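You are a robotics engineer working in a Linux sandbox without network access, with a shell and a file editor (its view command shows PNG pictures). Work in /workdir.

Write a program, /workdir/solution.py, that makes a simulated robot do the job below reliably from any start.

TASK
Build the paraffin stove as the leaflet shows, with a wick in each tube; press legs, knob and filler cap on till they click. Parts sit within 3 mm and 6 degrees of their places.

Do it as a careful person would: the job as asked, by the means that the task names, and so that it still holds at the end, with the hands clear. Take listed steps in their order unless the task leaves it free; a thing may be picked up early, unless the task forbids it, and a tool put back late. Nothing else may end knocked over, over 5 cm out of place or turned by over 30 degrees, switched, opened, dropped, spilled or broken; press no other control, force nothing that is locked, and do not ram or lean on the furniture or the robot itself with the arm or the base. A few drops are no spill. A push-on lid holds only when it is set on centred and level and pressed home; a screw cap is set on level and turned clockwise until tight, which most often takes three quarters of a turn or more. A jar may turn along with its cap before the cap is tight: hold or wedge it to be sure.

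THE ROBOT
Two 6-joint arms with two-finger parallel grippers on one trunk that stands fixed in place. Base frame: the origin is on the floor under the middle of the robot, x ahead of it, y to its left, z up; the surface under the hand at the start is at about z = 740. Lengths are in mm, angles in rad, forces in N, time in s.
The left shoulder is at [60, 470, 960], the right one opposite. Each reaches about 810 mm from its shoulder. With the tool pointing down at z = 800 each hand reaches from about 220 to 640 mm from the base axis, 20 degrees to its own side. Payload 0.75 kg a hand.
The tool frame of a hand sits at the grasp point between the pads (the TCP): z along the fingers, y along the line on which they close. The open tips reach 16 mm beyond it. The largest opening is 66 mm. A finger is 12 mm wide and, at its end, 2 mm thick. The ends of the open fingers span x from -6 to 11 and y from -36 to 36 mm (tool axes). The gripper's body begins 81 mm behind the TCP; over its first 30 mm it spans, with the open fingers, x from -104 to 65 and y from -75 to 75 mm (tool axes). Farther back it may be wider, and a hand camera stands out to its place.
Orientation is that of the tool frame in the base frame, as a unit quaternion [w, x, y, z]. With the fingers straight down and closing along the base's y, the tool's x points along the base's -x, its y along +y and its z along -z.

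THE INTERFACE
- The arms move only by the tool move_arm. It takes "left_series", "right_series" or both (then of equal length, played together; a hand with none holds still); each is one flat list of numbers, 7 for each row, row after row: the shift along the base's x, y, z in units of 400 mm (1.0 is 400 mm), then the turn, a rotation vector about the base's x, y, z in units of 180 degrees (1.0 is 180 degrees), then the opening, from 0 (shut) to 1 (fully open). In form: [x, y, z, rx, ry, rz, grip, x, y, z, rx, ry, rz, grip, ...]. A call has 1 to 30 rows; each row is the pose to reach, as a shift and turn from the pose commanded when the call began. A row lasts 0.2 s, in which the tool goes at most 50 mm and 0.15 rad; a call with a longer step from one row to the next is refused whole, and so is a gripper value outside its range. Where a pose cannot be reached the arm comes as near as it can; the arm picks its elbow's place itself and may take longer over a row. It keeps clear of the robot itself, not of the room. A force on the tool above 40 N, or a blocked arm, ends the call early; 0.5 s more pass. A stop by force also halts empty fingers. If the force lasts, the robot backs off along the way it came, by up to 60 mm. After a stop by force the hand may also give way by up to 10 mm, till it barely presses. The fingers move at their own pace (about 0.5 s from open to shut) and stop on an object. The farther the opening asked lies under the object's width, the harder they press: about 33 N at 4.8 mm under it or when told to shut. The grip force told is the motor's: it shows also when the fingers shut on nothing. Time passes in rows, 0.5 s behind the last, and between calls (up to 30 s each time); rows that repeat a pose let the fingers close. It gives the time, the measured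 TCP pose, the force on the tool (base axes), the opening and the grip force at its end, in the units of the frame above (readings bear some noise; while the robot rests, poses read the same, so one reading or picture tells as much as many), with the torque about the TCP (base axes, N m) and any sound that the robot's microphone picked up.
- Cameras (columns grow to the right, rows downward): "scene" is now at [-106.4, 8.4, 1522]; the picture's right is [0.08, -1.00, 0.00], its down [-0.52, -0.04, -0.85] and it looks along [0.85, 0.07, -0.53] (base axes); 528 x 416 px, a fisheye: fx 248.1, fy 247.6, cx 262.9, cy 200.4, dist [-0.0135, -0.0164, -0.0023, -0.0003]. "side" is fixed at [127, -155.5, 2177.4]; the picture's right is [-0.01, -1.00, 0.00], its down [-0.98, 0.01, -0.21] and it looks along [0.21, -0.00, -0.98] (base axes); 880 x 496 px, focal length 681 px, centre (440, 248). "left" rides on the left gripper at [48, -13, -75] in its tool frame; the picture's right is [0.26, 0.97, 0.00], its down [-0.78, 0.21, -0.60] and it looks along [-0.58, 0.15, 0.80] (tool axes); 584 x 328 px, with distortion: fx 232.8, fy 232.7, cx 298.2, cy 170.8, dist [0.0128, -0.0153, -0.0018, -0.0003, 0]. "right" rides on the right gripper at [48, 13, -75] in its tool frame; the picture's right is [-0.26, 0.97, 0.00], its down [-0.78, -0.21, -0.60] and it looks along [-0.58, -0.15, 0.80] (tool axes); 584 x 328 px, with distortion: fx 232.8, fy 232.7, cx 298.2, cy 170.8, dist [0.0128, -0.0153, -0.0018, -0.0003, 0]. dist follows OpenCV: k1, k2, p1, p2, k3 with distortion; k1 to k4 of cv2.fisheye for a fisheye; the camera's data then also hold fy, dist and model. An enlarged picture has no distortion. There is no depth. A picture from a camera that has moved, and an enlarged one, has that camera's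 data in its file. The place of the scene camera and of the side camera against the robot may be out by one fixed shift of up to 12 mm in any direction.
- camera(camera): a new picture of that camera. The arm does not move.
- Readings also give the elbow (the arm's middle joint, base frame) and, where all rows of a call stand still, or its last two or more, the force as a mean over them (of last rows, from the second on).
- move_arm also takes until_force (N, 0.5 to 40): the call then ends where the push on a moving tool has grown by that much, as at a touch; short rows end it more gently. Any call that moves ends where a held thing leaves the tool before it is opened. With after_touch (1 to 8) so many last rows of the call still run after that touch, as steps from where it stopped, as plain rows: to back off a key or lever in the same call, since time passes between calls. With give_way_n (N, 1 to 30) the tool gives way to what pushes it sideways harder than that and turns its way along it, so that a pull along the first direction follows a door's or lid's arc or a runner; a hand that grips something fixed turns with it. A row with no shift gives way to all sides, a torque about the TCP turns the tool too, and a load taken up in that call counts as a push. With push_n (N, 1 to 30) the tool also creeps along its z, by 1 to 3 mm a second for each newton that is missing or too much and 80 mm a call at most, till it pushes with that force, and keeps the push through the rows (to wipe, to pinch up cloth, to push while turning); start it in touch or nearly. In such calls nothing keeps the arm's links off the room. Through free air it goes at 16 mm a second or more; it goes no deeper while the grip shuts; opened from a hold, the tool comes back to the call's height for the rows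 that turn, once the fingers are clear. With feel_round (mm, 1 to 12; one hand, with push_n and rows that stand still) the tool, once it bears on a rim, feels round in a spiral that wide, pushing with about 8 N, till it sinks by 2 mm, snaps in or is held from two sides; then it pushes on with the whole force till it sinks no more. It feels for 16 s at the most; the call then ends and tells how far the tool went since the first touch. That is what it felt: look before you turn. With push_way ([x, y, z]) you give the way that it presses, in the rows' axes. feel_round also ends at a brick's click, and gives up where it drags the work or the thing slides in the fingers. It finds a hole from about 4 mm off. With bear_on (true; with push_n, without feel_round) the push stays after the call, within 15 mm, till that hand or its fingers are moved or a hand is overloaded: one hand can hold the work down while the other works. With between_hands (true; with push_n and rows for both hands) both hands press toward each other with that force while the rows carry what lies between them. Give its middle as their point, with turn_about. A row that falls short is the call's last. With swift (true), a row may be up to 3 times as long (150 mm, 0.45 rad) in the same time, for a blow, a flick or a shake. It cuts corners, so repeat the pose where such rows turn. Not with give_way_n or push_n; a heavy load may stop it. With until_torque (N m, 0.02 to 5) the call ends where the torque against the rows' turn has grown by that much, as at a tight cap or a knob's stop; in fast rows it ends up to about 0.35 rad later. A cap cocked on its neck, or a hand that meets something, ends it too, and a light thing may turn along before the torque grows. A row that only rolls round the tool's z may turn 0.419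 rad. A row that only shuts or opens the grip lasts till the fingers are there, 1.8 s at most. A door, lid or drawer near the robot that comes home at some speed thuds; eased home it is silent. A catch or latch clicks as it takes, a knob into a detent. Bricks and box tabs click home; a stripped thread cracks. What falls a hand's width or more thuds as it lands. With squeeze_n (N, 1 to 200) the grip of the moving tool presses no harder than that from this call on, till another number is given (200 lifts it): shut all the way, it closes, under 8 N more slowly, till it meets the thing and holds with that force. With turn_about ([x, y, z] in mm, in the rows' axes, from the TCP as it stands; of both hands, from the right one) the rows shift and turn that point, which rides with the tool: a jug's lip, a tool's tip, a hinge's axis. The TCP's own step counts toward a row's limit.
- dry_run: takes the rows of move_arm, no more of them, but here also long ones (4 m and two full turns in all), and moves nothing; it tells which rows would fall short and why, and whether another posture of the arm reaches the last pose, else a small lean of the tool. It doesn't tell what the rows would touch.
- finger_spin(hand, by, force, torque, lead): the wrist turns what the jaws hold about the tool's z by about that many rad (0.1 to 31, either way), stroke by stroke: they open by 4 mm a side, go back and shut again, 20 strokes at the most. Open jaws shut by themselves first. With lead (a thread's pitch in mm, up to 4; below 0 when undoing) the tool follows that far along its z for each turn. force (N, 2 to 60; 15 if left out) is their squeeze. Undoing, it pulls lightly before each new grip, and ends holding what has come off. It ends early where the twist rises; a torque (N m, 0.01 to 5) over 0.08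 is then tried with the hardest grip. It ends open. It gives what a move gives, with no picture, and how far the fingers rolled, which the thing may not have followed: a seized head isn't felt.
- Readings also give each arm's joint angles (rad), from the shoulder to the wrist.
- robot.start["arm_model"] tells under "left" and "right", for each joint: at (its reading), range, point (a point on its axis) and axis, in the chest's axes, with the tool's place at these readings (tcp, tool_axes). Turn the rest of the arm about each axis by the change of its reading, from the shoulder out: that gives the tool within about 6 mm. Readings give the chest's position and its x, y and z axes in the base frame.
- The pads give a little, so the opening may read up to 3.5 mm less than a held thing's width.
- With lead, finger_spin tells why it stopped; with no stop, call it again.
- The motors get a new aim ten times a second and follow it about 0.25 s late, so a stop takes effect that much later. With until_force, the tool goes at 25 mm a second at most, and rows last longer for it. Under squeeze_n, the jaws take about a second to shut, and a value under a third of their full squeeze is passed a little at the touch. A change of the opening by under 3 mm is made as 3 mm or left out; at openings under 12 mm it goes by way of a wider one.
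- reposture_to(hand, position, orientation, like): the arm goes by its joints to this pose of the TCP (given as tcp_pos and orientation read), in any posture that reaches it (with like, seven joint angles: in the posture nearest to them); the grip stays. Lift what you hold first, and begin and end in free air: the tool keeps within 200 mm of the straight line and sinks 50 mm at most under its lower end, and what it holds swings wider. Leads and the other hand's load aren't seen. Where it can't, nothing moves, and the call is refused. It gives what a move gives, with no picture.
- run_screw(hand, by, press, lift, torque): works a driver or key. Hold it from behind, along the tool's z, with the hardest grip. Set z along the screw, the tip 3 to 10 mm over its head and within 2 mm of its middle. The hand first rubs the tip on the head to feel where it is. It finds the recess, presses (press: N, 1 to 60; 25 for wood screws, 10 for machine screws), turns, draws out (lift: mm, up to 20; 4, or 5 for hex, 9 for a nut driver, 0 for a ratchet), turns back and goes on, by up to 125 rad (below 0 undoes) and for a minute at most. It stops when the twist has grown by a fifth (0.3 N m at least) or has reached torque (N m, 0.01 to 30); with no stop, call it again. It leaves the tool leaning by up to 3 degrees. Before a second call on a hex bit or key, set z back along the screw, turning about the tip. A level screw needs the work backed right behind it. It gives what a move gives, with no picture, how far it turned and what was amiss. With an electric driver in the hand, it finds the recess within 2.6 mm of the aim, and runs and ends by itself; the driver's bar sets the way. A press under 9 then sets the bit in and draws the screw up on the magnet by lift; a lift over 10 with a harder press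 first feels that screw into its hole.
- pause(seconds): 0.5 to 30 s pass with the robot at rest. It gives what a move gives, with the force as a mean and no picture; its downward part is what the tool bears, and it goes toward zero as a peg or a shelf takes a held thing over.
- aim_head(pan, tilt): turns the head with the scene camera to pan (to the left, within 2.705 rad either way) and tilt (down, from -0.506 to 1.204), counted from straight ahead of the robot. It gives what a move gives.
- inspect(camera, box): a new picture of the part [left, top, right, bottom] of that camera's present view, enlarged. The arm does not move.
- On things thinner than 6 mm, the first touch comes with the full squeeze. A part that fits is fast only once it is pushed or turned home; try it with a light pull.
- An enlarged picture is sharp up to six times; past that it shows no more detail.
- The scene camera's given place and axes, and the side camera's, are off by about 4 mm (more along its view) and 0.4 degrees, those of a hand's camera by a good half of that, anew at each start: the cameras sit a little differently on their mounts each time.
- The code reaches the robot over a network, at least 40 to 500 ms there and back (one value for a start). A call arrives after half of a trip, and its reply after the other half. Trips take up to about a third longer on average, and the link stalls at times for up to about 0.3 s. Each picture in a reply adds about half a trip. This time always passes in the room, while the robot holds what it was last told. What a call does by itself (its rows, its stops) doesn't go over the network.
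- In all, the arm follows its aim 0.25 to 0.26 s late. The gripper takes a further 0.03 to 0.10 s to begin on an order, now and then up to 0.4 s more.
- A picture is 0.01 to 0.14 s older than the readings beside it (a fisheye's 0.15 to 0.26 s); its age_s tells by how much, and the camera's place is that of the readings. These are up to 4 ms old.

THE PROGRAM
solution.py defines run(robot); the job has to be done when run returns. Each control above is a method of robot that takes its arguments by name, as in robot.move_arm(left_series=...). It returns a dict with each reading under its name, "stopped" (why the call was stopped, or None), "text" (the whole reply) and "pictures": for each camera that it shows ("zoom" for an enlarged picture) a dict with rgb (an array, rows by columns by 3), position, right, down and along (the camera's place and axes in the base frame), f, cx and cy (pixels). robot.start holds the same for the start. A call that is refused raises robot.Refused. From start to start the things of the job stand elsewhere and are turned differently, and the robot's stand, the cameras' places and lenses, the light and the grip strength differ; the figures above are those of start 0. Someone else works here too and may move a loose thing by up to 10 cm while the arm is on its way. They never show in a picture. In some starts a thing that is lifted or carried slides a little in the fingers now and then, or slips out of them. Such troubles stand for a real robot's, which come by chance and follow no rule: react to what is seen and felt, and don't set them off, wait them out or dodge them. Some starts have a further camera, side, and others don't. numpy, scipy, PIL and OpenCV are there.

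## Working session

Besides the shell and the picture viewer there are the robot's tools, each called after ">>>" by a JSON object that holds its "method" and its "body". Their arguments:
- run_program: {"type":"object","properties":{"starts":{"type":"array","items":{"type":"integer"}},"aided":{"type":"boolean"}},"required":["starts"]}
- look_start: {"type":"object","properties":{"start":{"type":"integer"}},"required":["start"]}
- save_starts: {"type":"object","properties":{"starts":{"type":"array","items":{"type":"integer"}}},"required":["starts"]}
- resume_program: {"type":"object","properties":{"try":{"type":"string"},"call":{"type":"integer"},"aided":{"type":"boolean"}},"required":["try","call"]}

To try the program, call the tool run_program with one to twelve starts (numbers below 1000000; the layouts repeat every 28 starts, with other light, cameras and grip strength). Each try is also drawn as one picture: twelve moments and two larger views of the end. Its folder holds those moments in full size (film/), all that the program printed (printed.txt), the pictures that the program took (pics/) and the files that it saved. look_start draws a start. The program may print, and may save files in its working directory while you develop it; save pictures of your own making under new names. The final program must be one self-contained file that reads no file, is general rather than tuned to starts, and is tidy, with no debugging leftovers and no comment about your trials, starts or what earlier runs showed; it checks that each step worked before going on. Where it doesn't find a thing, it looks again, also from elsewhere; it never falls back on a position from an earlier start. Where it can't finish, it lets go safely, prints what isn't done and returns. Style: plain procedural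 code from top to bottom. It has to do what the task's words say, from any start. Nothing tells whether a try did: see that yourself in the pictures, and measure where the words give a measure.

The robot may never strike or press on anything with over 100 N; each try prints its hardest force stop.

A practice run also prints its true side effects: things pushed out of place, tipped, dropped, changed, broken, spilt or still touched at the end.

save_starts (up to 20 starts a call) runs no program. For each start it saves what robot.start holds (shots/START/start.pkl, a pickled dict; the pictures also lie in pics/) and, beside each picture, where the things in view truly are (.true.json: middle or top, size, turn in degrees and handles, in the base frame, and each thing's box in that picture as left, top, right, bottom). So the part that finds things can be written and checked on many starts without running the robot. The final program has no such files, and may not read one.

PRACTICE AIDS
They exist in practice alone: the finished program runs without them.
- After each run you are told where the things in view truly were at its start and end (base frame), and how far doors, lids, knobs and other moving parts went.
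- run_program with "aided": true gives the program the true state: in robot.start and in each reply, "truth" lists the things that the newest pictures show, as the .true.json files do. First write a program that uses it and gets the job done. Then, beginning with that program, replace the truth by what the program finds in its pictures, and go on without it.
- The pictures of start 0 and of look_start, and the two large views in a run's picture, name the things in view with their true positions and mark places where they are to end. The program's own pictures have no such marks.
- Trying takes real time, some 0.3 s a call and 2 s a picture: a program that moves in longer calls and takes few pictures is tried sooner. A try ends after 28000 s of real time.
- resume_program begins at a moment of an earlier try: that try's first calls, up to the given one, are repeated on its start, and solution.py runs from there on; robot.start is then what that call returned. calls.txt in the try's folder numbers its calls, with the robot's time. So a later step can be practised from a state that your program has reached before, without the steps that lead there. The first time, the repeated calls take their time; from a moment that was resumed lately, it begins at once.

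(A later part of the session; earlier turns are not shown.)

```bash
cd /workdir && cat src/a_core.py src/b_shapes.py
```

```text
"""Builds the paraffin stove: knob, filler cap, wicks, sleeves, wind shield, flame spreader, legs and pot stand.

All places are measured by fitting edge models of the parts to the pictures. Both arms are first calibrated on the
tank. One hand then carries a part while the other hand's camera watches it go in. Poses are 4 x 4 matrices in mm.
"""
import cv2
import numpy as np
from scipy.optimize import least_squares
from scipy.spatial.transform import Rotation


class Record:
    """A bundle of named values."""

    def __init__(self, **values):
        vars(self).update(values)


class Trouble(Exception):
    """A step did not work out."""


DEG = np.pi / 180
UP = np.array([0., 0., 1.])
RNG = np.random.default_rng(0)
WORLD = Record(robot=None, arms=[], things=[], built=[], tank=None, board=None, table=None, scene=None,
               scene_fix=np.eye(4), views=[], worker=None, current=None, doubtful=False)


# ---------------------------------------------------------------- poses

def shift(x, y=None, z=None):
    p = np.asarray(x, float) if y is None else np.stack(np.broadcast_arrays(x, y, z), -1)
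    T = np.tile(np.eye(4), p.shape[:-1] + (1, 1))
    T[..., :3, 3] = p
    return T


def spin(axis, angle):
    angle = np.asarray(angle, float)
    T = np.tile(np.eye(4), angle.shape + (1, 1))
    i, j = (axis + 1) % 3, (axis + 2) % 3
    T[..., i, i] = T[..., j, j] = np.cos(angle)
    T[..., j, i] = np.sin(angle)
    T[..., i, j] = -np.sin(angle)
    return T


def twist(x, pivot=np.zeros(3)):
    """Turns by the rotation vector x[3:] about the pivot and shifts by x[:3]."""
    T = np.eye(4)
    T[:3, :3] = Rotation.from_rotvec(x[3:]).as_matrix()
    T[:3, 3] = x[:3] + pivot - T[:3, :3] @ pivot
    return T


def gap(A, B, point=np.zeros(3)):
    """Shift of a body's point and turn of the body on the way from pose B to pose A."""
    return np.r_[carry(A, point) - carry(B, point), Rotation.from_matrix(A[:3, :3] @ B[:3, :3].T).as_rotvec()]


def inv(T):
    return np.linalg.inv(T)


def carry(T, points):
    points = np.asarray(points, float)
    if points.ndim == 1:
        return T[..., :3, :3] @ points + T[..., :3, 3]
    return points @ np.swapaxes(T[..., :3, :3], -1, -2) + T[..., None, :3, 3]


def norm(v):
    return np.linalg.norm(v, axis=-1)


def unit(v):
    return v / (norm(v)[..., None] + 1e-12)


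def polar(radius, angle, z=0.):
    return np.stack(np.broadcast_arrays(radius * np.cos(angle), radius * np.sin(angle), z), -1)


def swing(a, b, pivot):
    """The smallest turn about the pivot that takes direction a to direction b."""
    axis = np.cross(a, b)
    return twist(np.r_[0, 0, 0, unit(axis) * np.arctan2(norm(axis), a @ b)], pivot)


# ---------------------------------------------------------------- arm kinematics

JOINTS = [0, 1, 3, 4, 5, 6]
LOWEST = np.array([-1.9, -1.3, 0.35, -2.7, -1.75, -2.95])
HIGHEST = np.array([1.9, 1.15, 2.9, 2.7, 2.0, 2.95])
ELBOW = np.array([59.55, 0., 300.])
FOREARM, HAND, LONGEST = 300., 199.74, 592.
PAD = np.array([4., 0., 10.])
STIFFNESS = np.array([157., 200., 350., 50., 117., 25.])
LEVERS = np.array([600., 650., 450., 150., 250., 100.])


def links(arm, q):
    """Upper arm, forearm and tool as the robot itself reckons them."""
    q = np.asarray(q)
    upper = shift(arm.shoulder) @ spin(2, q[..., 0]) @ spin(1, q[..., 1])
    fore = upper @ shift(ELBOW) @ spin(1, q[..., 2])
    wrist = fore @ shift(FOREARM * UP) @ spin(2, q[..., 3]) @ spin(1, q[..., 4]) @ spin(2, q[..., 5])
    return upper, fore, wrist @ shift(HAND * UP)


def tool_pose(arm, q=None):
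    """Where the tool truly is."""
    return arm.base @ links(arm, (arm.q if q is None else q) + arm.offset)[2]


def solve_read(arm, T, bend):
    """Joint angles for tool poses as the robot reckons them; bend is the sign of the wrist's pitch."""
    w = carry(T, -HAND * UP) - arm.shoulder
    d, upper = np.minimum(norm(w), 605.), norm(ELBOW)
    lean = np.arctan2(norm(w[..., :2]), w[..., 2])
    q1 = np.arctan2(w[..., 1], w[..., 0])
    q2 = lean - np.arccos(np.clip((upper ** 2 + d * d - FOREARM ** 2) / (2 * upper * d), -1, 1))
    q2 = q2 - np.arctan2(ELBOW[0], ELBOW[2])
    q3 = lean + np.arccos(np.clip((FOREARM ** 2 + d * d - upper ** 2) / (2 * FOREARM * d), -1, 1)) - q2
    M = spin(1, -q2 - q3) @ spin(2, -q1) @ T
    return np.stack([q1, q2, q3, np.arctan2(bend * M[..., 1, 2], bend * M[..., 0, 2]),
                     bend * np.arccos(np.clip(M[..., 2, 2], -1, 1)),
                     np.arctan2(bend * M[..., 2, 1], -bend * M[..., 2, 0])], -1)


def solve(arm, T, bend=None):
    """Joint angles that bring the tool truly to T."""
    bend = np.sign(arm.q[4] + arm.offset[4]) if bend is None else bend
    return solve_read(arm, inv(arm.base) @ T, bend) - arm.offset


def stretch(q):
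    """Distance from shoulder to wrist."""
    fold = q[..., 2] - np.arctan2(ELBOW[0], ELBOW[2])
    return np.sqrt(ELBOW @ ELBOW + FOREARM ** 2 + 2 * norm(ELBOW) * FOREARM * np.cos(fold))


def reachable(q, spare=0.):
    inside = ((q > LOWEST + spare) & (q < HIGHEST - spare)).all(-1)
    return inside & (stretch(q) < LONGEST - 100 * spare) & (np.abs(q[..., 4]) > 0.17 + spare)


def jacobian(arm, q, point=np.zeros(3)):
    here = links(arm, q)[2]
    return np.array([gap(T, here, point) for T in links(arm, q + 1e-5 * np.eye(6))[2]]).T * 1e5


# ---------------------------------------------------------------- shapes

def tube(inner, outer, low, high, x=0., y=0.):
    return shift(x, y, (low + high) / 2), (outer, outer, (high - low) / 2), inner


def block(x0, x1, y0, y1, low, high, turn=0.):
    centre = shift((x0 + x1) / 2, (y0 + y1) / 2, (low + high) / 2)
    return spin(2, turn) @ centre, ((x1 - x0) / 2, (y1 - y0) / 2, (high - low) / 2), -1.


def frame_lines(x0, x1, y0, y1, z):
    corners = [(x0, y0, z), (x1, y0, z), (x1, y1, z), (x0, y1, z)]
    return [(corners[i - 1], corners[i]) for i in range(4)]


def model(solids, rings=(), sides=(), lines=(), wires=(), colour=None):
    """Solids block the way and the view. Rings (radius, z, x, y), the outlines of upright round walls
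    (radius, low, high, x, y), lines and rolled rims (radius, z) are what shows as edges. Beads stand for the
    part while it is carried."""
    beads = []
    for T, half, inner in solids:
        for z in np.linspace(-half[2], half[2], int(half[2] / 11) + 2):
            if inner < 0:
                beads.append(carry(T, [[x, y, z] for x in (-half[0], 0, half[0]) for y in (-half[1], half[1])]))
                continue
            for r in [half[0]] + ([inner] if half[0] - 20 > inner > 20 else []):
                beads.append(carry(T, polar(r, np.linspace(0, 2 * np.pi, int(r / 3.3) + 4, endpoint=False), z)))
    beads = np.vstack(beads)
    return Record(solids=solids, rings=[(*r, 0, 0)[:4] for r in rings], sides=[(*s, 0, 0)[:5] for s in sides],
                  lines=np.array(lines, float).reshape(-1, 2, 3), wires=[(*w, 0, 0)[:4] for w in wires], colour=colour,
                  beads=beads, middle=(beads.min(0) + beads.max(0)) / 2, height=beads[:, 2].max(), radius=norm(beads[:, :2]).max())


TUBES = polar(38.5, (22.5 + 45 * np.arange(8)) * DEG)[:, :2]
SOCKETS = polar(88., np.array([0, 120, 240]) * DEG)[:, :2]
NECK, PIN = np.array([46., -79.7]), np.array([-108., 0.])
FINS = np.array([60, 180, 300]) * DEG

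TANK = model(
    [tube(0, 112, 0, 44), tube(0, 104, 44, 54), tube(0, 85, 54, 61), tube(0, 74.5, 123, 126), tube(73, 74.5, 126, 132),
     tube(52.5, 54, 126, 132), tube(0, 21, 126, 135), tube(0, 25, 126, 130), tube(7.8, 11, 54, 74, *NECK),
     tube(0, 3, 88, 102, *PIN), block(-119, -20, -6.5, 6.5, 85, 88)]
    + [tube(4.25, 6.8, 60, 128.5, *p) for p in TUBES] + [tube(5.25, 8.9, 54, 84, *p) for p in SOCKETS],
    rings=[(21, 135), (74.5, 132), (74.5, 123), (54, 132), (54, 126), (7.7, 74, *NECK), (10.9, 72.8, *NECK),
           (2, 102, *PIN), (3, 88, *PIN)]
    + [(r, z, *p) for p in TUBES for r, z in ((4.25, 126.8), (6.8, 128.5))]
    + [(r, z, *p) for p in SOCKETS for r, z in ((5.25, 82.7), (8.9, 84))],
    sides=[(112, 10, 30), (11, 62, 72, *NECK), (3, 89, 100, *PIN)] + [(8.9, 66, 82, *p) for p in SOCKETS],
    lines=frame_lines(-119, -20, -6.5, 6.5, 87.8))
WICK = model([tube(0, 4, 0, 83)], rings=[(3, 83), (3, 0)], sides=[(3.95, 1, 82)], colour='white')
LEG = model([tube(0, 5, 0, 166), tube(0, 3, 166, 177)], rings=[(2, 177), (5, 166), (4, 0)],
            sides=[(5, 1, 166), (3, 167, 176)])
KNOB = model([tube(0, 9.5, 0, 21), tube(0, 6.3, 21, 24)], rings=[(9.5, 0), (9.5, 21), (6.3, 24), (4, 0)],
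             sides=[(9.5, 0, 21)], colour='red')
CAP = model([tube(0, 14.5, 0, 14.8), tube(0, 13.6, 14.8, 16)], rings=[(14.5, 0), (12, 0), (14.5, 14.8), (13.6, 16)],
            sides=[(14.6, 0, 14.8)], colour='yellow')
INNER, OUTER, SHIELD = (model([tube(r - 0.6, r + 0.2, 0, h - 1)], sides=[(r, 4, h - 4)], wires=[(r, 1.2), (r, h - 1.2)])
                        for r, h in ((27.6, 85), (48.5, 90), (69.1, 92)))
SPREADER = model([tube(0, 25, 0, 8), tube(0, 29.5, 8, 10.4), tube(0, 7, 10.4, 26.4), tube(0, 5.5, 26.4, 28)],
                 rings=[(25, 1.2), (29.5, 8), (29.5, 10.4), (7, 10.4), (7, 26.4), (5.5, 28)], sides=[(7, 11, 26)])
STAND = model([tube(56, 100, 0, 4)] + [block(46.5, 97.5, -3, 3, 4, 23.5, a) for a in FINS],
              rings=[(100, 4), (56, 4), (100, 0), (56, 0)] + [(3.6, 4, *p) for p in SOCKETS],
              lines=[carry(spin(2, a), [[x, y, z], [97.5, y, z]])
                     for a in FINS for y in (-3, 3) for x, z in ((56, 4), (46.5, 23.5))]
              + [carry(spin(2, a), [[x, y, 4], [x, y, 23.5]]) for a in FINS for y in (-3, 3) for x in (46.5, 97.5)])
LEG_ENDS = model(LEG.solids, rings=LEG.rings, sides=[(5, 1, 14), (5, 152, 166), (3, 167, 176)])
SLENDER, SMALL, WIDE, REVERSIBLE = (WICK, LEG), (KNOB, CAP), (OUTER, SHIELD, STAND), (WICK, INNER, OUTER, SHIELD)
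WICK_HOLES = [(x, y) for y in (-54, -18, 18, 54) for x in (-22.5, 22.5)]
LEG_HOLES = [(0, y) for y in (-40, 0, 40)]
WICK_RACK = model([block(-35, 35, -68, 68, 0, 30)], rings=[(3, 83, *p) for p in WICK_HOLES],
                  sides=[(4, 31, 82, *p) for p in WICK_HOLES], lines=frame_lines(-35, 35, -68, 68, 30))
LEG_RACK = model([block(-14, 14, -56, 56, 0, 40)], rings=[(2.5, 177, *p) for p in LEG_HOLES],
                 sides=[(5, 41, 166, *p) for p in LEG_HOLES], lines=frame_lines(-14, 14, -56, 56, 40))
BATTENS = model([block(-85, 85, y - 5, y + 5, -12, 0) for y in (-40, 40)])
BOARD = model([block(-205, 135, -375, 379, -12, 0)], lines=frame_lines(-205, 135, -375, 379, 0))
TABLE = model([block(-240, 600, -800, 800, -60, -12), block(165, 400, -130, 600, -12, 330)])
CART = model([block(-400, 186, -610, 610, 0, 845)] + [tube(0, 120, 845, 870, 60, y) for y in (-470, 470)])

GRIPPER = np.array([(x, y, -87, 14) for x in (-6, 6) for y in np.linspace(-62, 62, 7)]
                   + [(x, y, z, 5.5) for x in (-14, 14) for y in (-72, -58, 58, 72) for z in (-77, -97)]
                   + [(x, side * y, -90, 10) for x, y in ((-19, 60), (-25, 42), (-28, 20)) for side in (1, -1)]
                   + [(x, y, z, 17) for x, z in ((-90, -110), (-72, -118)) for y in (-10, 10)]
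                   + [(-45, 0, -121, 18), (-7, 0, -118, 28), (0, 0, -155, 36), (0, 0, -192, 37)], float)


def finger_edges(z):
    """Back edge, front edge, inner face and outer face of a shut finger at z in the tool frame."""
    return (np.interp(z, [-75, -66, 16], [-26, -31, -1]), np.interp(z, [-75, -62, -50, -39, 16], [18, 30, 32, 22, 10]),
            0.102 * (16 - z), np.minimum(2 + 0.38 * (16 - z), 27))


def finger_balls():
    balls = []
    for z in (15, 11, 5, -3, -13, -26, -40, -54, -69):
        back, front, inner, outer = finger_edges(z)
        r = (outer - inner) / 2
        balls += [(x, side * (inner + r), z, r) for x in np.linspace(back + .7 * r, front - .7 * r, 3) for side in (1, -1)]
    return np.array(balls)


FINGERS = finger_balls()


def arm_balls(arm, q, width=None, load=None):
    """Balls (centres and radii) that cover hand, load, wrist, forearm and upper arm, for any number of postures.
    The last three cover the shoulder."""
    upper, fore, tool = (arm.base @ T for T in links(arm, q + arm.offset))
    lens = arm.mount[:3, 3]
    groups = [(tool, np.vstack([FINGERS, GRIPPER, [*(lens + [4, 0, -7]), 14], [*(lens + [-17, 0, -11]), 8]])),
              (fore @ spin(2, (q + arm.offset)[..., 3]), np.array([(0, y, 234, 33) for y in (-19, 19)])),
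              (fore, np.array([(0, 0, z, 44 if z == 0 else 34) for z in np.linspace(0, 280, 8)])),
              (upper, np.array([(0, 0, z, 44) for z in np.linspace(300, 0, 7)] + [(0, 0, -50, 70)]))]
    if load is not None:
        groups.insert(1, (tool, np.c_[load, np.zeros(len(load))]))
    centres = np.concatenate([carry(T, balls[:, :3]) for T, balls in groups], -2)
    half_open = np.asarray(arm.width if width is None else width)[..., None, None] / 2
    centres[..., :len(FINGERS), :] += half_open * np.sign(FINGERS[:, 1:2]) * tool[..., None, :3, 1]
    return centres, np.concatenate([balls[:, 3] for _, balls in groups])


def pack(bodies):
    """Solids of the bodies (model, pose), as arrays."""
    solids = [(T @ S, half, inner) for shape, T in bodies for S, half, inner in shape.solids]
    into = inv(np.array([s[0] for s in solids]))
    return Record(turn=into[:, :3, :3].transpose(2, 1, 0).reshape(3, -1).astype(np.float32),
                  move=into[:, :3, 3].T.astype(np.float32), half=np.array([s[1] for s in solids], np.float32).T,
                  inner=np.array([s[2] for s in solids], np.float32))


def pose_of(thing):
    return tool_pose(thing.arm) @ thing.hold if thing.arm else thing.pose


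def room(*without, margin=0.):
    """All that is known to stand about, but for the things named; it may be made wider by a margin."""
    bodies = [(t.shape, pose_of(t)) for t in WORLD.things if t.pose is not None and t not in without]
    solids = pack(bodies + [(CART, np.eye(4))])
    solids.half[:2] += margin
    return solids


def screens(*without, margin=0.):
    """What may stand in the way of a view."""
    return room(WORLD.board, WORLD.table, *without, margin=margin)


def local(points, solids):
    return (points.astype(np.float32) @ solids.turn).reshape(points.shape[:-1] + solids.move.shape) + solids.move


def distance(points, solids):
    """Distance from each point to the nearest solid."""
    flat, out = points.reshape(-1, 3), []
    for i in range(0, len(flat), 2000):
        p = local(flat[i:i + 2000], solids)
        r, d = np.sqrt(p[:, 0] ** 2 + p[:, 1] ** 2), np.abs(p) - solids.half
        wall = np.maximum(np.where(solids.inner > 0, solids.inner - r, -99), r - solids.half[0])
        d[:, 0] = np.where(solids.inner < 0, d[:, 0], wall)
        d[:, 1, solids.inner >= 0] = -99
        out.append((np.sqrt((np.maximum(d, 0) ** 2).sum(1)) + np.minimum(d.max(1), 0)).min(1))
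    return np.concatenate(out).reshape(points.shape[:-1])


def blocked(points, eye, solids, skin=0.6):
    """Which points lie behind a solid, seen from the eye."""
    o = local(points, solids)
    d = local(eye, solids) - o + 1e-6
    half = solids.half - np.array([[skin / 2], [skin / 2], [skin / 3]])
    a, b = (-half - o) / d, (half - o) / d
    near = np.maximum(np.minimum(a, b).max(1), skin / norm(points - eye)[:, None])
    far = np.minimum(np.maximum(a, b).min(1), 1)
    closest = np.clip(-(o[:, :2] * d[:, :2]).sum(1) / (d[:, :2] ** 2).sum(1), near, far)
    r_min, r_near, r_far = (np.hypot(o[:, 0] + t * d[:, 0], o[:, 1] + t * d[:, 1]) for t in (closest, near, far))
    in_wall = (r_min < half[0]) & (np.maximum(r_near, r_far) > solids.inner + skin / 2)
    return ((near < far) & ((solids.inner < 0) | in_wall)).any(1)


def shaded(points, eye, centres, radii):
    """Which points lie behind one of the balls, seen from the eye."""
    keep = norm(centres - eye) > radii + 4
    c, reach = centres[keep] - eye, norm(points - eye)[:, None]
    along = unit(points - eye) @ c.T
    t = np.clip(along, 0, reach)
    return ((c * c).sum(1) - 2 * t * along + t * t < (radii[keep] + 1.5) ** 2).any(1)
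```

```bash
cd /workdir && cat src/c_vision.py src/e_calib.py
```

```text
# ---------------------------------------------------------------- pictures

def picture_pose(p):
    T = shift(p['position'])
    T[:3, :3] = Rotation.from_matrix(np.array([p['right'], p['down'], p['along']], float).T).as_matrix()
    return T


def develop(p, arm):
    """A picture with its lens, its place and the arms as they stood."""
    pic = Record(rgb=np.asarray(p['rgb']), arm=arm, given=picture_pose(p), f=np.array([p['f'], p.get('fy', p['f'])]),
                 centre=np.array([p['cx'], p['cy']]), lens=p.get('model'), dist=p.get('dist'), fields={},
                 doubt=0.4 if arm else 1.5, fix=np.eye(4))
    if arm:
        arm.q = settle_reading(arm, arm.q, pic.given @ inv(arm.given_mount), 0.1)
        pic.q = arm.q
    pic.stance = [(a, a.q, a.width) for a in WORLD.arms]
    return pic


def photograph(arm, box=None):
    """A new picture from a hand's camera or, with no arm given, from the scene camera."""
    name = arm.side if arm else 'scene'
    if box is None:
        return develop(listen(WORLD.robot.camera(camera=name))['pictures'][name], arm)
    return develop(listen(WORLD.robot.inspect(camera=name, box=[int(b) for b in box]))['pictures']['zoom'], arm)


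def camera_pose(pic):
    return pic.fix @ (tool_pose(pic.arm, pic.q) @ pic.arm.mount if pic.arm else WORLD.scene_fix @ pic.given)


def pixels(pic, points, camera=None):
    p = carry(inv(camera_pose(pic) if camera is None else camera), points)
    flat = p[..., :2] / np.maximum(p[..., 2:], 1e-3)
    r = np.minimum(norm(flat), 50)[..., None] + 1e-9
    if pic.lens == 'fisheye':
        a = np.arctan(r)
        flat = unit(flat) * a * np.polyval([*pic.dist[::-1], 1], a * a)
    elif pic.lens:
        k1, k2, p1, p2, k3 = pic.dist
        r2, x, y = np.minimum(r * r, 3.), flat[..., :1], flat[..., 1:]
        skew = np.concatenate([2 * p1 * x * y + p2 * (r2 + 2 * x * x), p1 * (r2 + 2 * y * y) + 2 * p2 * x * y], -1)
        flat = flat * np.polyval([k3, k2, k1, 1], r2) + skew * (r2 < 3)
    return pic.centre + pic.f * flat


def in_frame(pic, uv, border=3):
    return ((uv > border) & (uv < np.array(pic.rgb.shape[1::-1]) - 1 - border)).all(-1)


def zoom(arm, points, margin):
    """An enlarged picture that shows the points with so many mm around them."""
    whole = arm.whole if arm else WORLD.scene
    camera = tool_pose(arm) @ arm.mount if arm else camera_pose(whole)
    around = np.vstack([np.eye(3), -np.eye(3)]) * margin
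    uv = pixels(whole, (np.reshape(points, (-1, 1, 3)) + around).reshape(-1, 3), camera)
    size = np.array(whole.rgb.shape[1::-1], float)
    low, high = np.clip(uv.min(0), 0, size), np.clip(uv.max(0), 0, size)
    shape = size if arm else np.full(2, size[0])
    half = np.minimum(shape * np.clip(((high - low) / shape).max(), 1 / 6, 0.9), size) / 2
    middle = np.clip((low + high) / 2, half, size - half)
    return photograph(arm, np.r_[middle - half, middle + half].round())


def sample(image, uv):
    flat = np.clip(uv, -9, 9999).reshape(-1, 2).astype(np.float32)
    grid = np.resize(flat, (len(flat) // 1000 + 1, 1000, 2))
    values = cv2.remap(image, grid, None, cv2.INTER_LINEAR)
    return values.reshape(-1, *image.shape[2:])[:len(flat)].reshape(uv.shape[:-1] + image.shape[2:])


def edge_field(pic, blur):
    """Thin edges as vectors of twice their angle, spread over so many pixels."""
    if 'thin' not in pic.fields:
        tone = cv2.GaussianBlur(np.sqrt(pic.rgb.astype(np.float32) + 4), (0, 0), 0.9)
        gx, gy = cv2.Sobel(tone, -1, 1, 0) / 8, cv2.Sobel(tone, -1, 0, 1) / 8
        z = ((gx + 1j * gy) ** 2).sum(2)
        strength, angle = np.abs(z).astype(np.float32), np.angle(z) / 2
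        here = np.dstack(np.meshgrid(np.arange(z.shape[1]), np.arange(z.shape[0])))
        step = np.dstack([np.cos(angle), np.sin(angle)])
        crest = (strength >= sample(strength, here + step)) & (strength >= sample(strength, here - step))
        pic.grain = 3 * np.sqrt(np.percentile(strength, 35)) + 0.04
        z = z * crest / (strength + pic.grain ** 2)
        pic.fields.update(tone=tone, thin=np.dstack([z.real, z.imag]).astype(np.float32))
    if blur not in pic.fields:
        pic.fields[blur] = cv2.GaussianBlur(pic.fields['thin'], (0, 0), blur) * np.float32(2.5 * blur)
    return pic.fields[blur]


def edge_score(pic, uv, normals, blur):
    doubled = np.stack([normals[..., 0] ** 2 - normals[..., 1] ** 2, 2 * normals[..., 0] * normals[..., 1]], -1)
    return np.clip((sample(edge_field(pic, blur), uv) * doubled).sum(-1), -0.3, 1)


def tint(shape, pic, uv):
    """How strongly the picture shows the model's colour at these pixels; above 0 is enough."""
    if shape.colour is None:
        return np.zeros(uv.shape[:-1])
    if shape.colour not in pic.fields:
        r, g, b = cv2.GaussianBlur(pic.rgb.astype(np.float32), (0, 0), 1.5).transpose(2, 0, 1)
        pic.fields[shape.colour] = {'red': (r - np.maximum(g, b)) / (r + 15) - 0.45,
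                                    'yellow': (g - b - np.abs(r - g)) / (g + 15) - 0.25,
                                    'white': np.log((b + 10) / (cv2.blur(b, (61, 61)) + 10)) / 3}[shape.colour]
    return np.clip(sample(pic.fields[shape.colour], uv), -0.5, 0.2)


def core(shape):
    """Some points inside a round, solid part."""
    return polar(0.4 * shape.radius, np.arange(7) * 2.4, np.linspace(0.2, 0.8, 7) * shape.height)


def outline(shape, eye, spacing):
    """Points on the model's edges with their directions, for an eye in the model's frame."""
    points, ways = [], []
    lines = list(shape.lines)
    for r, z, x, y in shape.rings:
        a = np.linspace(0, 2 * np.pi, int(np.clip(2 * np.pi * r / spacing, 6, 22 + r)), endpoint=False)
        points.append(polar(r, a, z) + [x, y, 0])
        ways.append(polar(1, a + np.pi / 2))
    for r, z, x, y in shape.wires:
        a = np.linspace(0, 2 * np.pi, int(np.clip(2 * np.pi * r / spacing, 6, 22 + r)), endpoint=False)
        wire = polar(r, a, z) + [x, y, 0]
        across = 1.2 * unit(np.cross(polar(1, a + np.pi / 2), wire - eye))
        points += [wire + across, wire - across]
        ways += [polar(1, a + np.pi / 2)] * 2
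    for r, low, high, x, y in shape.sides:
        d = eye[:2] - [x, y]
        for a in np.arctan2(d[1], d[0]) + np.array([1, -1]) * np.arccos(min(1, r / (norm(d) + 1e-6))):
            lines.append(polar(r, a, np.array([low, high])) + [x, y, 0])
    for a, b in lines:
        n = int(np.clip(norm(b - a) / spacing, 2, 40))
        points.append(a + np.outer((np.arange(n) + .5) / n, b - a))
        ways.append(np.tile(unit(b - a), (n, 1)))
    return np.vstack(points), np.vstack(ways)


def robot_balls(stance):
    balls = [arm_balls(arm, q, width) for arm, q, width in stance]
    return np.vstack([b[0] for b in balls]), np.concatenate([b[1] for b in balls])


def sightings(shape, T, pic, others):
    """The edge points that the picture should show, and how they move in it with the model's pose."""
    camera, pivot = camera_pose(pic), carry(T, shape.middle)
    eye = camera[:3, 3]
    scale = pic.f[0] / max(norm(pivot - eye), 50)
    points, ways = outline(shape, carry(inv(T), eye), 5 / scale)
    points, ways = carry(T, points), ways @ T[:3, :3].T
    keep = in_frame(pic, pixels(pic, points, camera)) & (np.abs((ways * unit(points - eye)).sum(1)) < 0.97)
    if others is not None:
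        keep &= ~blocked(points, eye, pack([(shape, T)])) & ~blocked(points, eye, others)
        keep &= ~shaded(points, eye, *robot_balls(pic.stance))
    points, ways = points[keep], ways[keep]
    uv = pixels(pic, points, camera)
    slope = np.stack([pixels(pic, points + 0.01 * e, camera) - uv for e in np.eye(3)], -1) * 100
    along = unit((slope @ ways[..., None])[..., 0])
    J = np.concatenate([slope, np.cross((points - pivot)[:, None], slope)], -1)
    return Record(pic=pic, uv=uv, normals=along[:, ::-1] * [1, -1], J=J, scale=scale, slip=pic.doubt * scale,
                  share=keep.mean())


def slack(shifts, turns, point=None, axes=np.eye(3)):
    """How unsure a pose is: mm along and degrees about the axes, turning about the point or the model's middle."""
    return [(np.broadcast_to(shifts, 3), np.broadcast_to(turns, 3) * DEG, point, axes)]


def spread(slacks, pivot):
    columns = []
    for shifts, turns, point, axes in slacks:
        lever = np.zeros(3) if point is None else pivot - point
        columns += [np.r_[a * s, 0, 0, 0] for a, s in zip(axes.T, shifts)]
        columns += [np.r_[np.cross(a, lever), a] * t for a, t in zip(axes.T, turns)]
    return np.linalg.cholesky(np.transpose(columns) @ np.array(columns) + np.diag([1e-6] * 3 + [1e-10] * 3))


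def stacked(seen, L):
    """Pixel shifts for all unknowns: the pose, and a small shift of each picture."""
    for i, s in enumerate(seen):
        s.A = np.concatenate([s.J @ L, np.zeros((len(s.uv), 2, 2 * len(seen)))], -1)
        s.A[:, :, 6 + 2 * i:8 + 2 * i] = s.slip * np.eye(2)
    return np.vstack([(s.A * s.normals[..., None]).sum(1) for s in seen])


def climb(seen, L, start):
    """Random search from many guesses, on ever sharper edges, for the pose that suits the pictures best."""
    across = stacked(seen, L)
    metric, stride = across.T @ across / len(across), len(across) // 260 + 1

    def merit(x, blur):
        total = [edge_score(s.pic, s.uv[::stride] + np.tensordot(x, s.A[::stride], (-1, -1)), s.normals[::stride], blur)
                 for s in seen]
        return np.concatenate(total, -1).mean(-1) - 0.004 * (x * x).sum(-1)

    wander = np.sqrt(np.trace(metric))
    blurs = [b for b in (12, 6, 3, 1.5) if b < max(wander / 3.5, 3.1)]
    x = np.vstack([start, 1.2 * RNG.normal(size=(1500, len(start)))])
    x = x[np.r_[0, np.argsort(-merit(x, blurs[0]))[:31]]]
    for blur in blurs:
        step = np.linalg.cholesky(np.linalg.inv(metric / (0.6 * blur) ** 2 + 5 * np.eye(len(start))))
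        for size in (1, 1, 0.7, 0.7, 0.4):
            tries = x[:, None] + size * RNG.normal(size=(len(x), 14, len(start))) @ step.T
            tries[:, 0] = x
            merits = merit(tries, blur)
            x = tries[np.arange(len(x)), merits.argmax(1)]
        x = x[np.argsort(-merits.max(1))[:max(8, len(x) * 2 // 3)]]
    return x[0]


def nearest_edges(s, uv, reach):
    """For each point the way along its normal to the best edge nearby, and a weight."""
    edge_field(s.pic, 1.5)
    steps = np.arange(-reach - 1, reach + 1.01, 0.5)
    line = uv[:, None] + steps[:, None] * s.normals[:, None]
    tone = sum(sample(s.pic.fields['tone'], line + k * s.normals[:, None, ::-1] * [1, -1]) for k in (-1.5, 0, 1.5)) / 3
    g = norm(tone[:, 2:] - tone[:, :-2])
    left, mid, right = g[:, :-2], g[:, 1:-1], g[:, 2:]
    merit = mid * (mid >= left) * (mid >= right) * np.exp(-(steps[2:-2] / reach) ** 2 * 1.5)
    pick = np.arange(len(uv)), merit.argmax(1)
    bend = np.minimum(left[pick] - 2 * mid[pick] + right[pick], -1e-6)
    way = steps[2:-2][pick[1]] + 0.5 * np.clip(0.5 * (left[pick] - right[pick]) / bend, -1, 1)
    return way, (merit[pick] > 0) * mid[pick] ** 2 / (mid[pick] ** 2 + s.pic.grain ** 2) * in_frame(s.pic, uv)


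def fit(shape, guess, slacks, pics, others):
    """The model's pose by the pictures, with a score from 0 to 1 for how well its edges are borne out, and its
    covariance, to which only those pictures contribute that do bear it out."""
    pivot = carry(guess, shape.middle)
    L = spread(slacks, pivot)
    x, T = np.zeros(6 + 2 * len(pics)), guess
    for reach in (None, None, 3, 2, 2):
        seen = [sightings(shape, T, pic, others) for pic in pics]
        if sum(len(s.uv) for s in seen) < 10:
            return Record(pose=guess, score=0., count=0, seen=seen)
        across = stacked(seen, L)
        for s in seen:
            s.uv = s.uv - s.A[..., :6] @ x[:6]
        if reach is None:
            x = climb(seen, L, x)
        else:
            found = [nearest_edges(s, s.uv + s.A @ x, reach) for s in seen]
            goal = across @ x + np.concatenate([f[0] for f in found])
            noise = np.concatenate([np.full(len(s.uv), np.hypot(0.5, 0.12 * s.scale)) for s in seen])
            for _ in range(6):
                weight = np.concatenate([f[1] for f in found]) / (noise ** 2 + (across @ x - goal) ** 2) / 3
                x = np.linalg.solve(across.T @ (across * weight[:, None]) + np.eye(len(x)), across.T @ (weight * goal))
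        T = twist(L @ x[:6], pivot) @ guess
    scores = [edge_score(s.pic, s.uv + s.A @ x, s.normals, 1.5) for s in seen]
    weight *= np.concatenate([np.full(len(s), s.sum() > 0.3 * len(s) + 1.5) for s in scores])
    cover = np.linalg.inv(across.T @ (across * weight[:, None]) + np.eye(len(x)))[:6, :6]
    return Record(pose=T, score=np.concatenate(scores).mean(), count=len(across), seen=seen, x=x, cover=L @ cover @ L.T)


# ---------------------------------------------------------------- calibration

FINGER_EDGES = [[(9.8, 33, 16), (-0.9, 33, 16)], [(-0.9, 33, 16), (-19.4, 38.2, -35)], [(8.5, 37.6, 15), (19.4, 58.4, -37)]]
OPEN_FINGERS = model([tube(0, 1, 0, 1)], lines=np.vstack([FINGER_EDGES, np.multiply(FINGER_EDGES, [1, -1, 1])]))


def find_mount(arm, pic):
    """How the camera sits on the hand, by the outline of the open fingers."""
    tool = tool_pose(arm, pic.q)
    pic.doubt = 0.
    seen = fit(OPEN_FINGERS, tool, slack([1.7, 1.7, 3], 0.2, camera_pose(pic)[:3, 3], tool[:3, :3]), [pic], None)
    pic.doubt = 0.4
    arm.mount_slack = np.array([0.3] * 3 + [0.15 * DEG] * 3) if seen.score > 0.5 else np.array([2.] * 3 + [0.2 * DEG] * 3)
    arm.mount = arm.mount_guess = inv(seen.pose) @ camera_pose(pic) if seen.score > 0.5 else arm.mount
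    return seen


def adjust():
    """Fits the arms' bases, joint zeros and camera mounts, and the tank's place, to all views of the tank."""
    arm_slack = np.r_[[5.] * 3, [0.5 * DEG] * 3, np.array([1, 1, 1, 2.5, 2.5, 2.5]) * DEG]
    first, before = WORLD.tank_guess, WORLD.tank.pose

    def misses(x):
        for arm, y in zip(WORLD.arms, x[4:].reshape(2, 18)):
            y = y * np.r_[arm_slack, arm.mount_slack]
            arm.base, arm.offset = twist(y[:6], arm.shoulder), y[6:12]
            arm.mount = arm.mount_guess @ twist(y[12:])
        WORLD.tank.pose = twist(np.r_[x[:3] * 15, 0, 0, x[3] * 5 * DEG], first[:3, 3]) @ first
        out = [v.weight @ gap(tool_pose(v.arm, v.q) @ v.arm.mount @ v.tank, WORLD.tank.pose, TANK.middle)
               for v in WORLD.views]
        return np.concatenate([r / (1 + (r @ r) / 60) ** 0.25 for r in out] + [x])

    WORLD.errors = least_squares(misses, WORLD.errors, max_nfev=12).x
    misfit = norm(misses(WORLD.errors)[:6 * len(WORLD.views)].reshape(-1, 6))
    change = WORLD.tank.pose @ inv(before)
    WORLD.scene_fix = change @ WORLD.scene_fix
    for thing in WORLD.things:
        if thing.pose is not None and thing is not WORLD.tank:
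            thing.pose = change @ thing.pose
    return misfit


def note_view(pic, seen):
    camera, pivot = camera_pose(pic), carry(seen.pose, TANK.middle)
    floor = spread(slack(0.15, 0.08) + slack(0.1, 0.04, camera[:3, 3]), pivot)
    weight = inv(np.linalg.cholesky(seen.cover + floor @ floor.T))
    WORLD.views.append(Record(arm=pic.arm, q=pic.q, tank=inv(camera) @ seen.pose, weight=weight))


def calibrate(arm):
    """Looks at the tank from many postures and learns where the hand truly is."""
    tank = WORLD.tank
    lever = np.array([2, 2, 2, 1, 1.5, 0.6])
    taken, blind = [], 0
    for _ in range(16):
        target = carry(tank.pose, [0, 0, 105])
        options = lookouts(arm, target, (190, 300), (15 * DEG, 62 * DEG), spare=75 if len(taken) < 3 else 45)
        if not len(options):
            continue
        novelty = np.min([norm((options - q) * lever) for q in taken], 0) if taken else 0
        travel(arm, options[np.argmax(novelty - 0.35 * norm((options - arm.q) * lever))])
        steady(arm)
        doubt = 1 / (1 + len(taken))
        pic = zoom(arm, target, 90 + 30 * doubt)
        wrist = carry(tool_pose(arm), -HAND * UP)
        pic.doubt = 0.
        seen = fit(TANK, tank.pose, slack(2 + 7 * doubt, 1 + doubt) + slack(0, 2.3 * doubt, wrist), [pic], screens(tank))
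        if seen.score > 0.42 and seen.count > 120:
            taken.append(arm.q)
            note_view(pic, seen)
            misfit, blind = adjust(), -1
        blind += 1
        if len(taken) == 9 or blind == 3:
            break
    if len(taken) < 6 or blind == 3 or np.median(misfit[-len(taken):]) > 5:
        raise Trouble(f'the {arm.side} arm could not be calibrated')
    arm.calibrated = True
```

```bash
cd /workdir && cat src/d_motion.py
```

```text
# ---------------------------------------------------------------- moving

def settle_reading(arm, q, T, turn_noise, joint_noise=20.):
    """Joint angles that agree best with the angles q and the tool pose T (noise in mrad)."""
    weight = np.array([10.] * 3 + [1000 / turn_noise] * 3)
    A = np.vstack([jacobian(arm, q) * weight[:, None], np.eye(6) * 1000 / joint_noise])
    best = q
    for _ in range(2):
        miss = np.r_[gap(T, links(arm, best)[2]) * weight, (q - best) * 1000 / joint_noise]
        best = best + np.linalg.lstsq(A, miss, rcond=None)[0]
    return best


def read_pose(reply, side):
    T = shift(reply[side + '_tcp_pos'])
    T[:3, :3] = Rotation.from_quat(np.roll(reply[side + '_orientation'], -1)).as_matrix()
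    return T


def take(reply):
    """Notes what a reply tells about the arms."""
    for arm in WORLD.arms:
        q = np.array(reply[arm.side + '_joint angles'])[JOINTS] * arm.signs
        arm.q = settle_reading(arm, q, read_pose(reply, arm.side), 1.1, 0.6)
        arm.width = float(reply[arm.side + '_grip_width'])
    return listen(reply)


def listen(reply):
    """A click tells that the press-on part in work is fast; from then on it must not be pulled."""
    heard = ' '.join(line for line in reply.get('text', '').splitlines() if line.startswith('heard'))
    if WORLD.current and WORLD.current.shape.craft.press and ('snap' in heard or 'click' in heard):
        WORLD.current.fast = True
    return reply


def make_arm(side, start):
    hand = 1 if side == 'left' else -1
    told = start['arm_model'][side]
    tool = shift(start[side + '_tcp_pos'])
    tool[:3, :3] = Rotation.from_matrix(np.transpose(told['tool_axes'])).as_matrix()
    mount = inv(tool) @ picture_pose(start['pictures'][side])
    arm = Record(side=side, signs=np.array([-hand, 1, 1, -hand, 1, -hand]), base=np.eye(4), offset=np.zeros(6),
                 shoulder=np.array(told['point'][1]) + np.round(start['chest position']), given_mount=mount,
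                 mount=mount, width=66., grip=1., load=None, bearing=False, calibrated=False, retreat=None,
                 rest=np.array([-0.1 * hand, -0.5, 1.9, 0, 1.2, 0]))
    arm.q = np.array(told['at'])[JOINTS] * arm.signs
    arm.aim = arm.q
    arm.drag = np.array([[0, 0, 3.5, 0], [-2, -21, 4, 16], [-2, -5, 5, 5], [0, 0, 5, 1], [0, -2, 5, 0], [0, 0, 6, 0]], float)
    arm.drag_cover = np.array([np.diag(np.square(s)) for s in
                               ([2, 0, 2, 0], [3, 9, 3, 5], [3, 4, 3, 3], [2, 3, 4, 2], [2, 3, 2, 2], [2, 0, 4, 0])], float)
    return arm


def other(arm):
    return WORLD.arms[arm is WORLD.arms[0]]


def drag_terms(arm, q, way):
    """A joint rests off its aim by a sag and, along the way it came, by friction; both grow with its load."""
    _, fore, tool = links(arm, q + 1e-4 * np.eye(7, 6, -1))
    height = 0.8 * fore[:, 2, 3] + 0.9 * carry(tool, -HAND * UP)[:, 2] + 0.6 * carry(tool, -120 * UP)[:, 2]
    load = (height[0] - height[1:]) * 1e4 / [1, 900, 450, 48, 48, 1]
    return np.stack([np.ones(6), load, way, way * np.abs(load)], 1)


def strain_for(arm, q, point, force):
    """How far the aims must lead for the point (tool frame) to push with this force."""
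    return jacobian(arm, q, point)[:3].T @ force / 1000 / STIFFNESS


def aim_for(arm, q, way=np.zeros(6)):
    aim = q + (drag_terms(arm, q, way) * arm.drag).sum(1) / 1000
    if arm.load and arm.bearing:
        aim += strain_for(arm, q, carry(arm.load.hold, arm.load.shape.middle), arm.load.shape.craft.weight * UP)
    return aim


def learn_drag(arm, before, goal, way):
    """Corrects sag and friction by where the joints came to rest."""
    terms, miss = drag_terms(arm, goal, way), (goal - arm.q) * 1000
    wander = 0.05 + min(3, 6 * np.abs(goal - before).max())
    for j in np.nonzero(np.abs(way) > 0.99)[0]:
        cover = arm.drag_cover[j] + np.diag([wander, 0, wander, 0])
        gain = cover @ terms[j] / (terms[j] @ cover @ terms[j] + (1, 2, 2, 40, 12, 40)[j])
        arm.drag[j] += gain * np.clip(miss[j], -12, 12)
        arm.drag[j, 2:] = np.maximum(arm.drag[j, 2:], 0)
        arm.drag_cover[j] = cover - np.outer(gain, terms[j] @ cover)


def reposture(arm, aim):
    T = links(arm, aim)[2]
    like = np.insert(aim * arm.signs, 2, 0.)
    reply = take(WORLD.robot.reposture_to(hand=arm.side, position=T[:3, 3].tolist(), like=like.tolist(),
                                          orientation=np.roll(Rotation.from_matrix(T[:3, :3]).as_quat(), 1).tolist()))
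    arm.aim = None if reply['stopped'] else aim
    return reply


def play(arm, aims):
    """Sends joint aims as rows. After a stop the last commanded pose is unknown and is first set anew."""
    if arm.aim is None:
        reposture(arm, aim_for(arm, arm.q))
    if arm.aim is None:
        raise Trouble(f'the {arm.side} arm is held fast')
    steps = [arm.aim]
    for aim in aims:
        way = gap(links(arm, aim)[2], links(arm, steps[-1])[2])
        steps += list(np.linspace(steps[-1], aim, int(max(norm(way[:3]) / 35, norm(way[3:]) / 0.11)) + 2)[1:])
    poses = links(arm, np.array(steps[:31]))[2]
    rows = [np.r_[gap(T, poses[0]) / ([400] * 3 + [np.pi] * 3), arm.grip] for T in poses[1:]]
    reply = take(WORLD.robot.move_arm(**{arm.side + '_series': np.ravel(rows).tolist()}))
    arm.aim = None if reply['stopped'] or 'out of reach' in reply['text'] else steps[len(rows)]
    check_load(arm)
    return play(arm, steps[31:]) if steps[31:] and arm.aim is not None else reply


def check_load(arm):
    if arm.load and arm.width < 0.6:
        lose(arm.load, 'has slipped out of the fingers')


def lose(thing, how):
    """Forgets where a thing is; one that slips out right over the place it came from is first looked for there."""
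    pose, home, thing.home = pose_of(thing), thing.home if thing.arm else None, None
    thing.last = carry(pose, thing.shape.middle)
    if thing.arm:
        thing.arm.load, thing.tumbled = None, True
    else:
        thing.not_at.append(thing.last)
    thing.pose = home if home is not None and norm((pose - home)[:2, 3]) < 25 else None
    thing.arm, thing.examined = None, False
    raise Trouble(f'the {thing.name} {how}')


def straight(A, B, steps):
    way = gap(B, A)
    return np.array([twist(way * (i + 1) / steps, A[:3, 3]) @ A for i in range(steps)])


def glide(arm, goal, pace=18., free=True):
    """Moves the tool straight to the goal, so many mm a row, and makes up for the joints' friction."""
    before, here = arm.q, tool_pose(arm)
    way = gap(goal, here)
    steps = int(np.clip(max(norm(way[:3]) / pace, norm(way[3:]) / 0.07) + 1, 1, 25))
    path = solve(arm, straight(here, goal, steps))
    moves = np.diff(np.vstack([before, path]), axis=0)
    if np.abs(moves).max() > 0.3 or not reachable(path, -0.08).all():
        raise Trouble(f'the {arm.side} arm cannot follow the way')
    ways = np.clip(moves * steps / 0.0007, -1, 1)
    aims = [aim_for(arm, q, w) for q, w in zip(path, ways)]
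    reply = play(arm, aims + [aims[-1], aim_for(arm, path[-1])])
    if free and not reply['stopped']:
        learn_drag(arm, before, path[-1], ways[-1])
    return reply


def go(arm, goal, within, point=PAD, free=True):
    """Moves straight till the point, given in the tool frame, is where it should be; its height matters less."""
    stops = 0
    for _ in range(5 if free else 3):
        miss = gap(goal, tool_pose(arm), point)
        if norm(miss[:3] * [1, 1, 0.5]) < within and norm(miss[3:]) < 0.015 * within or stops > 1:
            break
        stops += bool(glide(arm, goal, 18 if free else 7, free)['stopped'])
    return norm(gap(goal, tool_pose(arm), point)[:3])


def set_grip(arm, width):
    """Opens the fingers to so many mm; 0 shuts them hard."""
    arm.grip = float(np.clip(width / 66, 0, 1))
    play(arm, [aim_for(arm, arm.q)] * 5)
    return arm.width


def open_wide(arm):
    if arm.grip < 1 and clearance(arm, arm.q, room(), width=66) > 5:
        set_grip(arm, 66)


def withdraw(arm):
    """Takes the hand straight back out of a tight spot."""
    goal, arm.retreat = arm.retreat, None
    if goal is not None:
        glide(arm, goal, 10, free=False)


def clearance(arm, q, solids, load=None, width=None, alone=False):
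    """The least distance of the arm and its load from the room, its own base and the other arm."""
    centres, radii = arm_balls(arm, q, width, load)
    centres, radii = centres[..., :-3, :], radii[:-3]
    least = (distance(centres, solids) - radii).min(-1)
    hand = slice(len(FINGERS) + len(GRIPPER) + 2)
    least = np.minimum(least, (norm(centres[..., hand, :2] - arm.shoulder[:2]) - radii[hand]).min(-1) - 70)
    least = np.minimum(least, np.minimum(720 - np.abs(centres[..., 1]).max(-1), centres[..., hand, 0].min(-1) - 60))
    return least if alone else np.minimum(least, apart(arm, centres, radii) - 20)


def apart(arm, centres, radii, their_q=None):
    theirs, their_radii = arm_balls(other(arm), other(arm).q if their_q is None else their_q)
    squares = (centres ** 2).sum(-1)[..., None] + (theirs ** 2).sum(-1) - 2 * centres @ theirs.T
    return (np.sqrt(np.maximum(squares, 0)) - their_radii - radii[:, None]).min((-1, -2))


def load_of(arm):
    return carry(arm.load.hold, arm.load.shape.beads) if arm.load else None


def detours(arm, ends, count):
    """Random postures above the two ends of a way, and above its middle."""
    moves = shift(RNG.uniform([-90, -60, 20], [30, 60, 240], (count, 3)))
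    raised = [solve(arm, moves @ tool_pose(arm, q), np.sign(q[4] + arm.offset[4])) for q in ends]
    between = ends[0] + RNG.uniform(-0.2, 1.2, (2 * count, 1)).clip(0, 1) * (ends[1] - ends[0])
    between += RNG.normal(size=(2 * count, 6)) * RNG.uniform(0, 0.5, (2 * count, 1))
    between[:, 1] -= RNG.uniform(0.05, 0.9, 2 * count)
    postures = np.vstack(raised + [between])
    return postures[reachable(postures) & (stretch(postures) < max(565, *stretch(ends)))]


def route(arm, goal):
    """Postures that lead to the goal well clear of the room, the other arm and the board: straight there, or by one
    or two detours. Only near its ends may the way come closer."""
    solids, load = room(arm.load), load_of(arm)
    ends = np.array([arm.q, goal])

    def margins(path):
        centres, radii = arm_balls(arm, path, load=load)
        height = (centres[..., 2] - radii)[:, radii < 40].min(-1) - WORLD.board.pose[2, 3]
        return np.c_[clearance(arm, path, solids, load, alone=True), apart(arm, centres[:, :-3], radii[:-3]) - 20, height]

    def roomy(path):
        growth = slope * norm((path[:, None] - ends) * LEVERS)[..., None]
        return (margins(path) > np.minimum([wanted, wanted, 115], (spare + growth).min(1))).all(1)

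    def clear(a, b):
        path = np.linspace(a, b, int(norm((b - a) * LEVERS) / 25) + 3)
        return roomy(path[1::4]).all() and roomy(path).all()

    spare, usual = margins(ends) - 3, 35 if arm.calibrated else 70
    for wanted, slope in (usual, 0.22), (usual, 0.15), (usual - 14, 0.15):
        if clear(*ends):
            return [goal]
        vias = detours(arm, ends, 40)
        outs, ins = [], []
        for via in sorted(vias[roomy(vias)], key=lambda q: norm((q - ends) * LEVERS).sum()):
            out, back = clear(ends[0], via), clear(via, goal)
            if out and back:
                return [via, goal]
            outs, ins = outs + [via] * bool(out), ins + [via] * bool(back)
        pairs = [(a, b) for a in outs for b in ins]
        for i in RNG.permutation(len(pairs))[:80]:
            if clear(*pairs[i]):
                return [*pairs[i], goal]
    return None


def travel(arm, goal):
    """Takes the arm to a posture by its joints; the other arm makes way if need be."""
    corners = route(arm, goal)
    if corners is None and not other(arm).load and norm(other(arm).q - other(arm).rest) > 0.3:
        park(other(arm), insist=False)
        corners = route(arm, goal)
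    if corners is None:
        raise Trouble(f'the {arm.side} arm finds no clear way')
    for corner in corners:
        hops = int(np.abs((corner - arm.q) * [1, 1, 1, .6, .8, .4]).max() / 0.9) + 1
        for q in np.linspace(arm.q, corner, hops + 1)[1:]:
            hop(arm, q)


def hop(arm, q, splits=2):
    """One move by the joints. In a stretched arm friction alone can pass for a force; there it goes on slowly."""
    for _ in range(4):
        try:
            stopped = reposture(arm, aim_for(arm, q, 0.8 * np.clip((q - arm.q) / 0.02, -1, 1)))['stopped']
        except WORLD.robot.Refused:
            if not splits:
                raise Trouble(f'the {arm.side} arm refuses its way')
            hop(arm, (arm.q + q) / 2, splits - 1)
            return hop(arm, q, splits - 1)
        check_load(arm)
        if np.abs(arm.q - q).max() < (0.12 if stopped else 0.4):
            return
        if stretch(arm.q) < 500 or not creep(arm, q):
            break
    raise Trouble(f'the {arm.side} arm was held up')


def creep(arm, q):
    """Goes slowly some way towards a posture, as far as the wrist stays bent; tells whether the arm got on."""
    start, length = arm.q, norm((q - arm.q) * LEVERS)
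    path = start + np.outer(np.minimum(np.arange(1, 25) * 8 / length, 1), q - start)
    path = path[np.minimum.accumulate(path[:, 4] * np.sign(start[4])) > 0.12]
    if len(path):
        play(arm, [aim_for(arm, p, np.clip((q - start) / 0.02, -1, 1)) for p in path])
    return not len(path) or norm((arm.q - start) * LEVERS) > min(25, length / 2)


def steady(arm):
    """Takes the strain off the joints, so that they stop creeping."""
    play(arm, [aim_for(arm, arm.q)] * 2)


def park(arm, insist=True):
    if norm(arm.q - arm.rest) > 0.15 and (insist or route(arm, arm.rest)):
        travel(arm, arm.rest)


def heading(azimuth, tilt, roll=0.):
    """Axes whose z leans from straight down towards the azimuth."""
    return spin(2, azimuth) @ spin(1, np.pi - np.asarray(tilt)) @ spin(2, roll)


def lookouts(arm, target, reach, tilts, azimuths=(-np.pi, np.pi), count=1500, spare=35):
    """Free postures in which the hand's camera looks at the target from the given distances and directions."""
    turn = heading(RNG.uniform(*azimuths, count), RNG.uniform(*tilts, count), RNG.uniform(-np.pi, np.pi, count))
    cameras = shift(target) @ turn @ shift(0, 0, -RNG.uniform(*reach, count)) @ spin(0, -0.25)
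    q = np.vstack([solve(arm, cameras @ inv(arm.mount), bend) for bend in (1, -1)])
    q = q[reachable(q, 0.05) & (np.abs(q[:, 3]) < 2.0)][:400]
    return q[clearance(arm, q, room(arm.load), load_of(arm)) > spare] if len(q) else q
```

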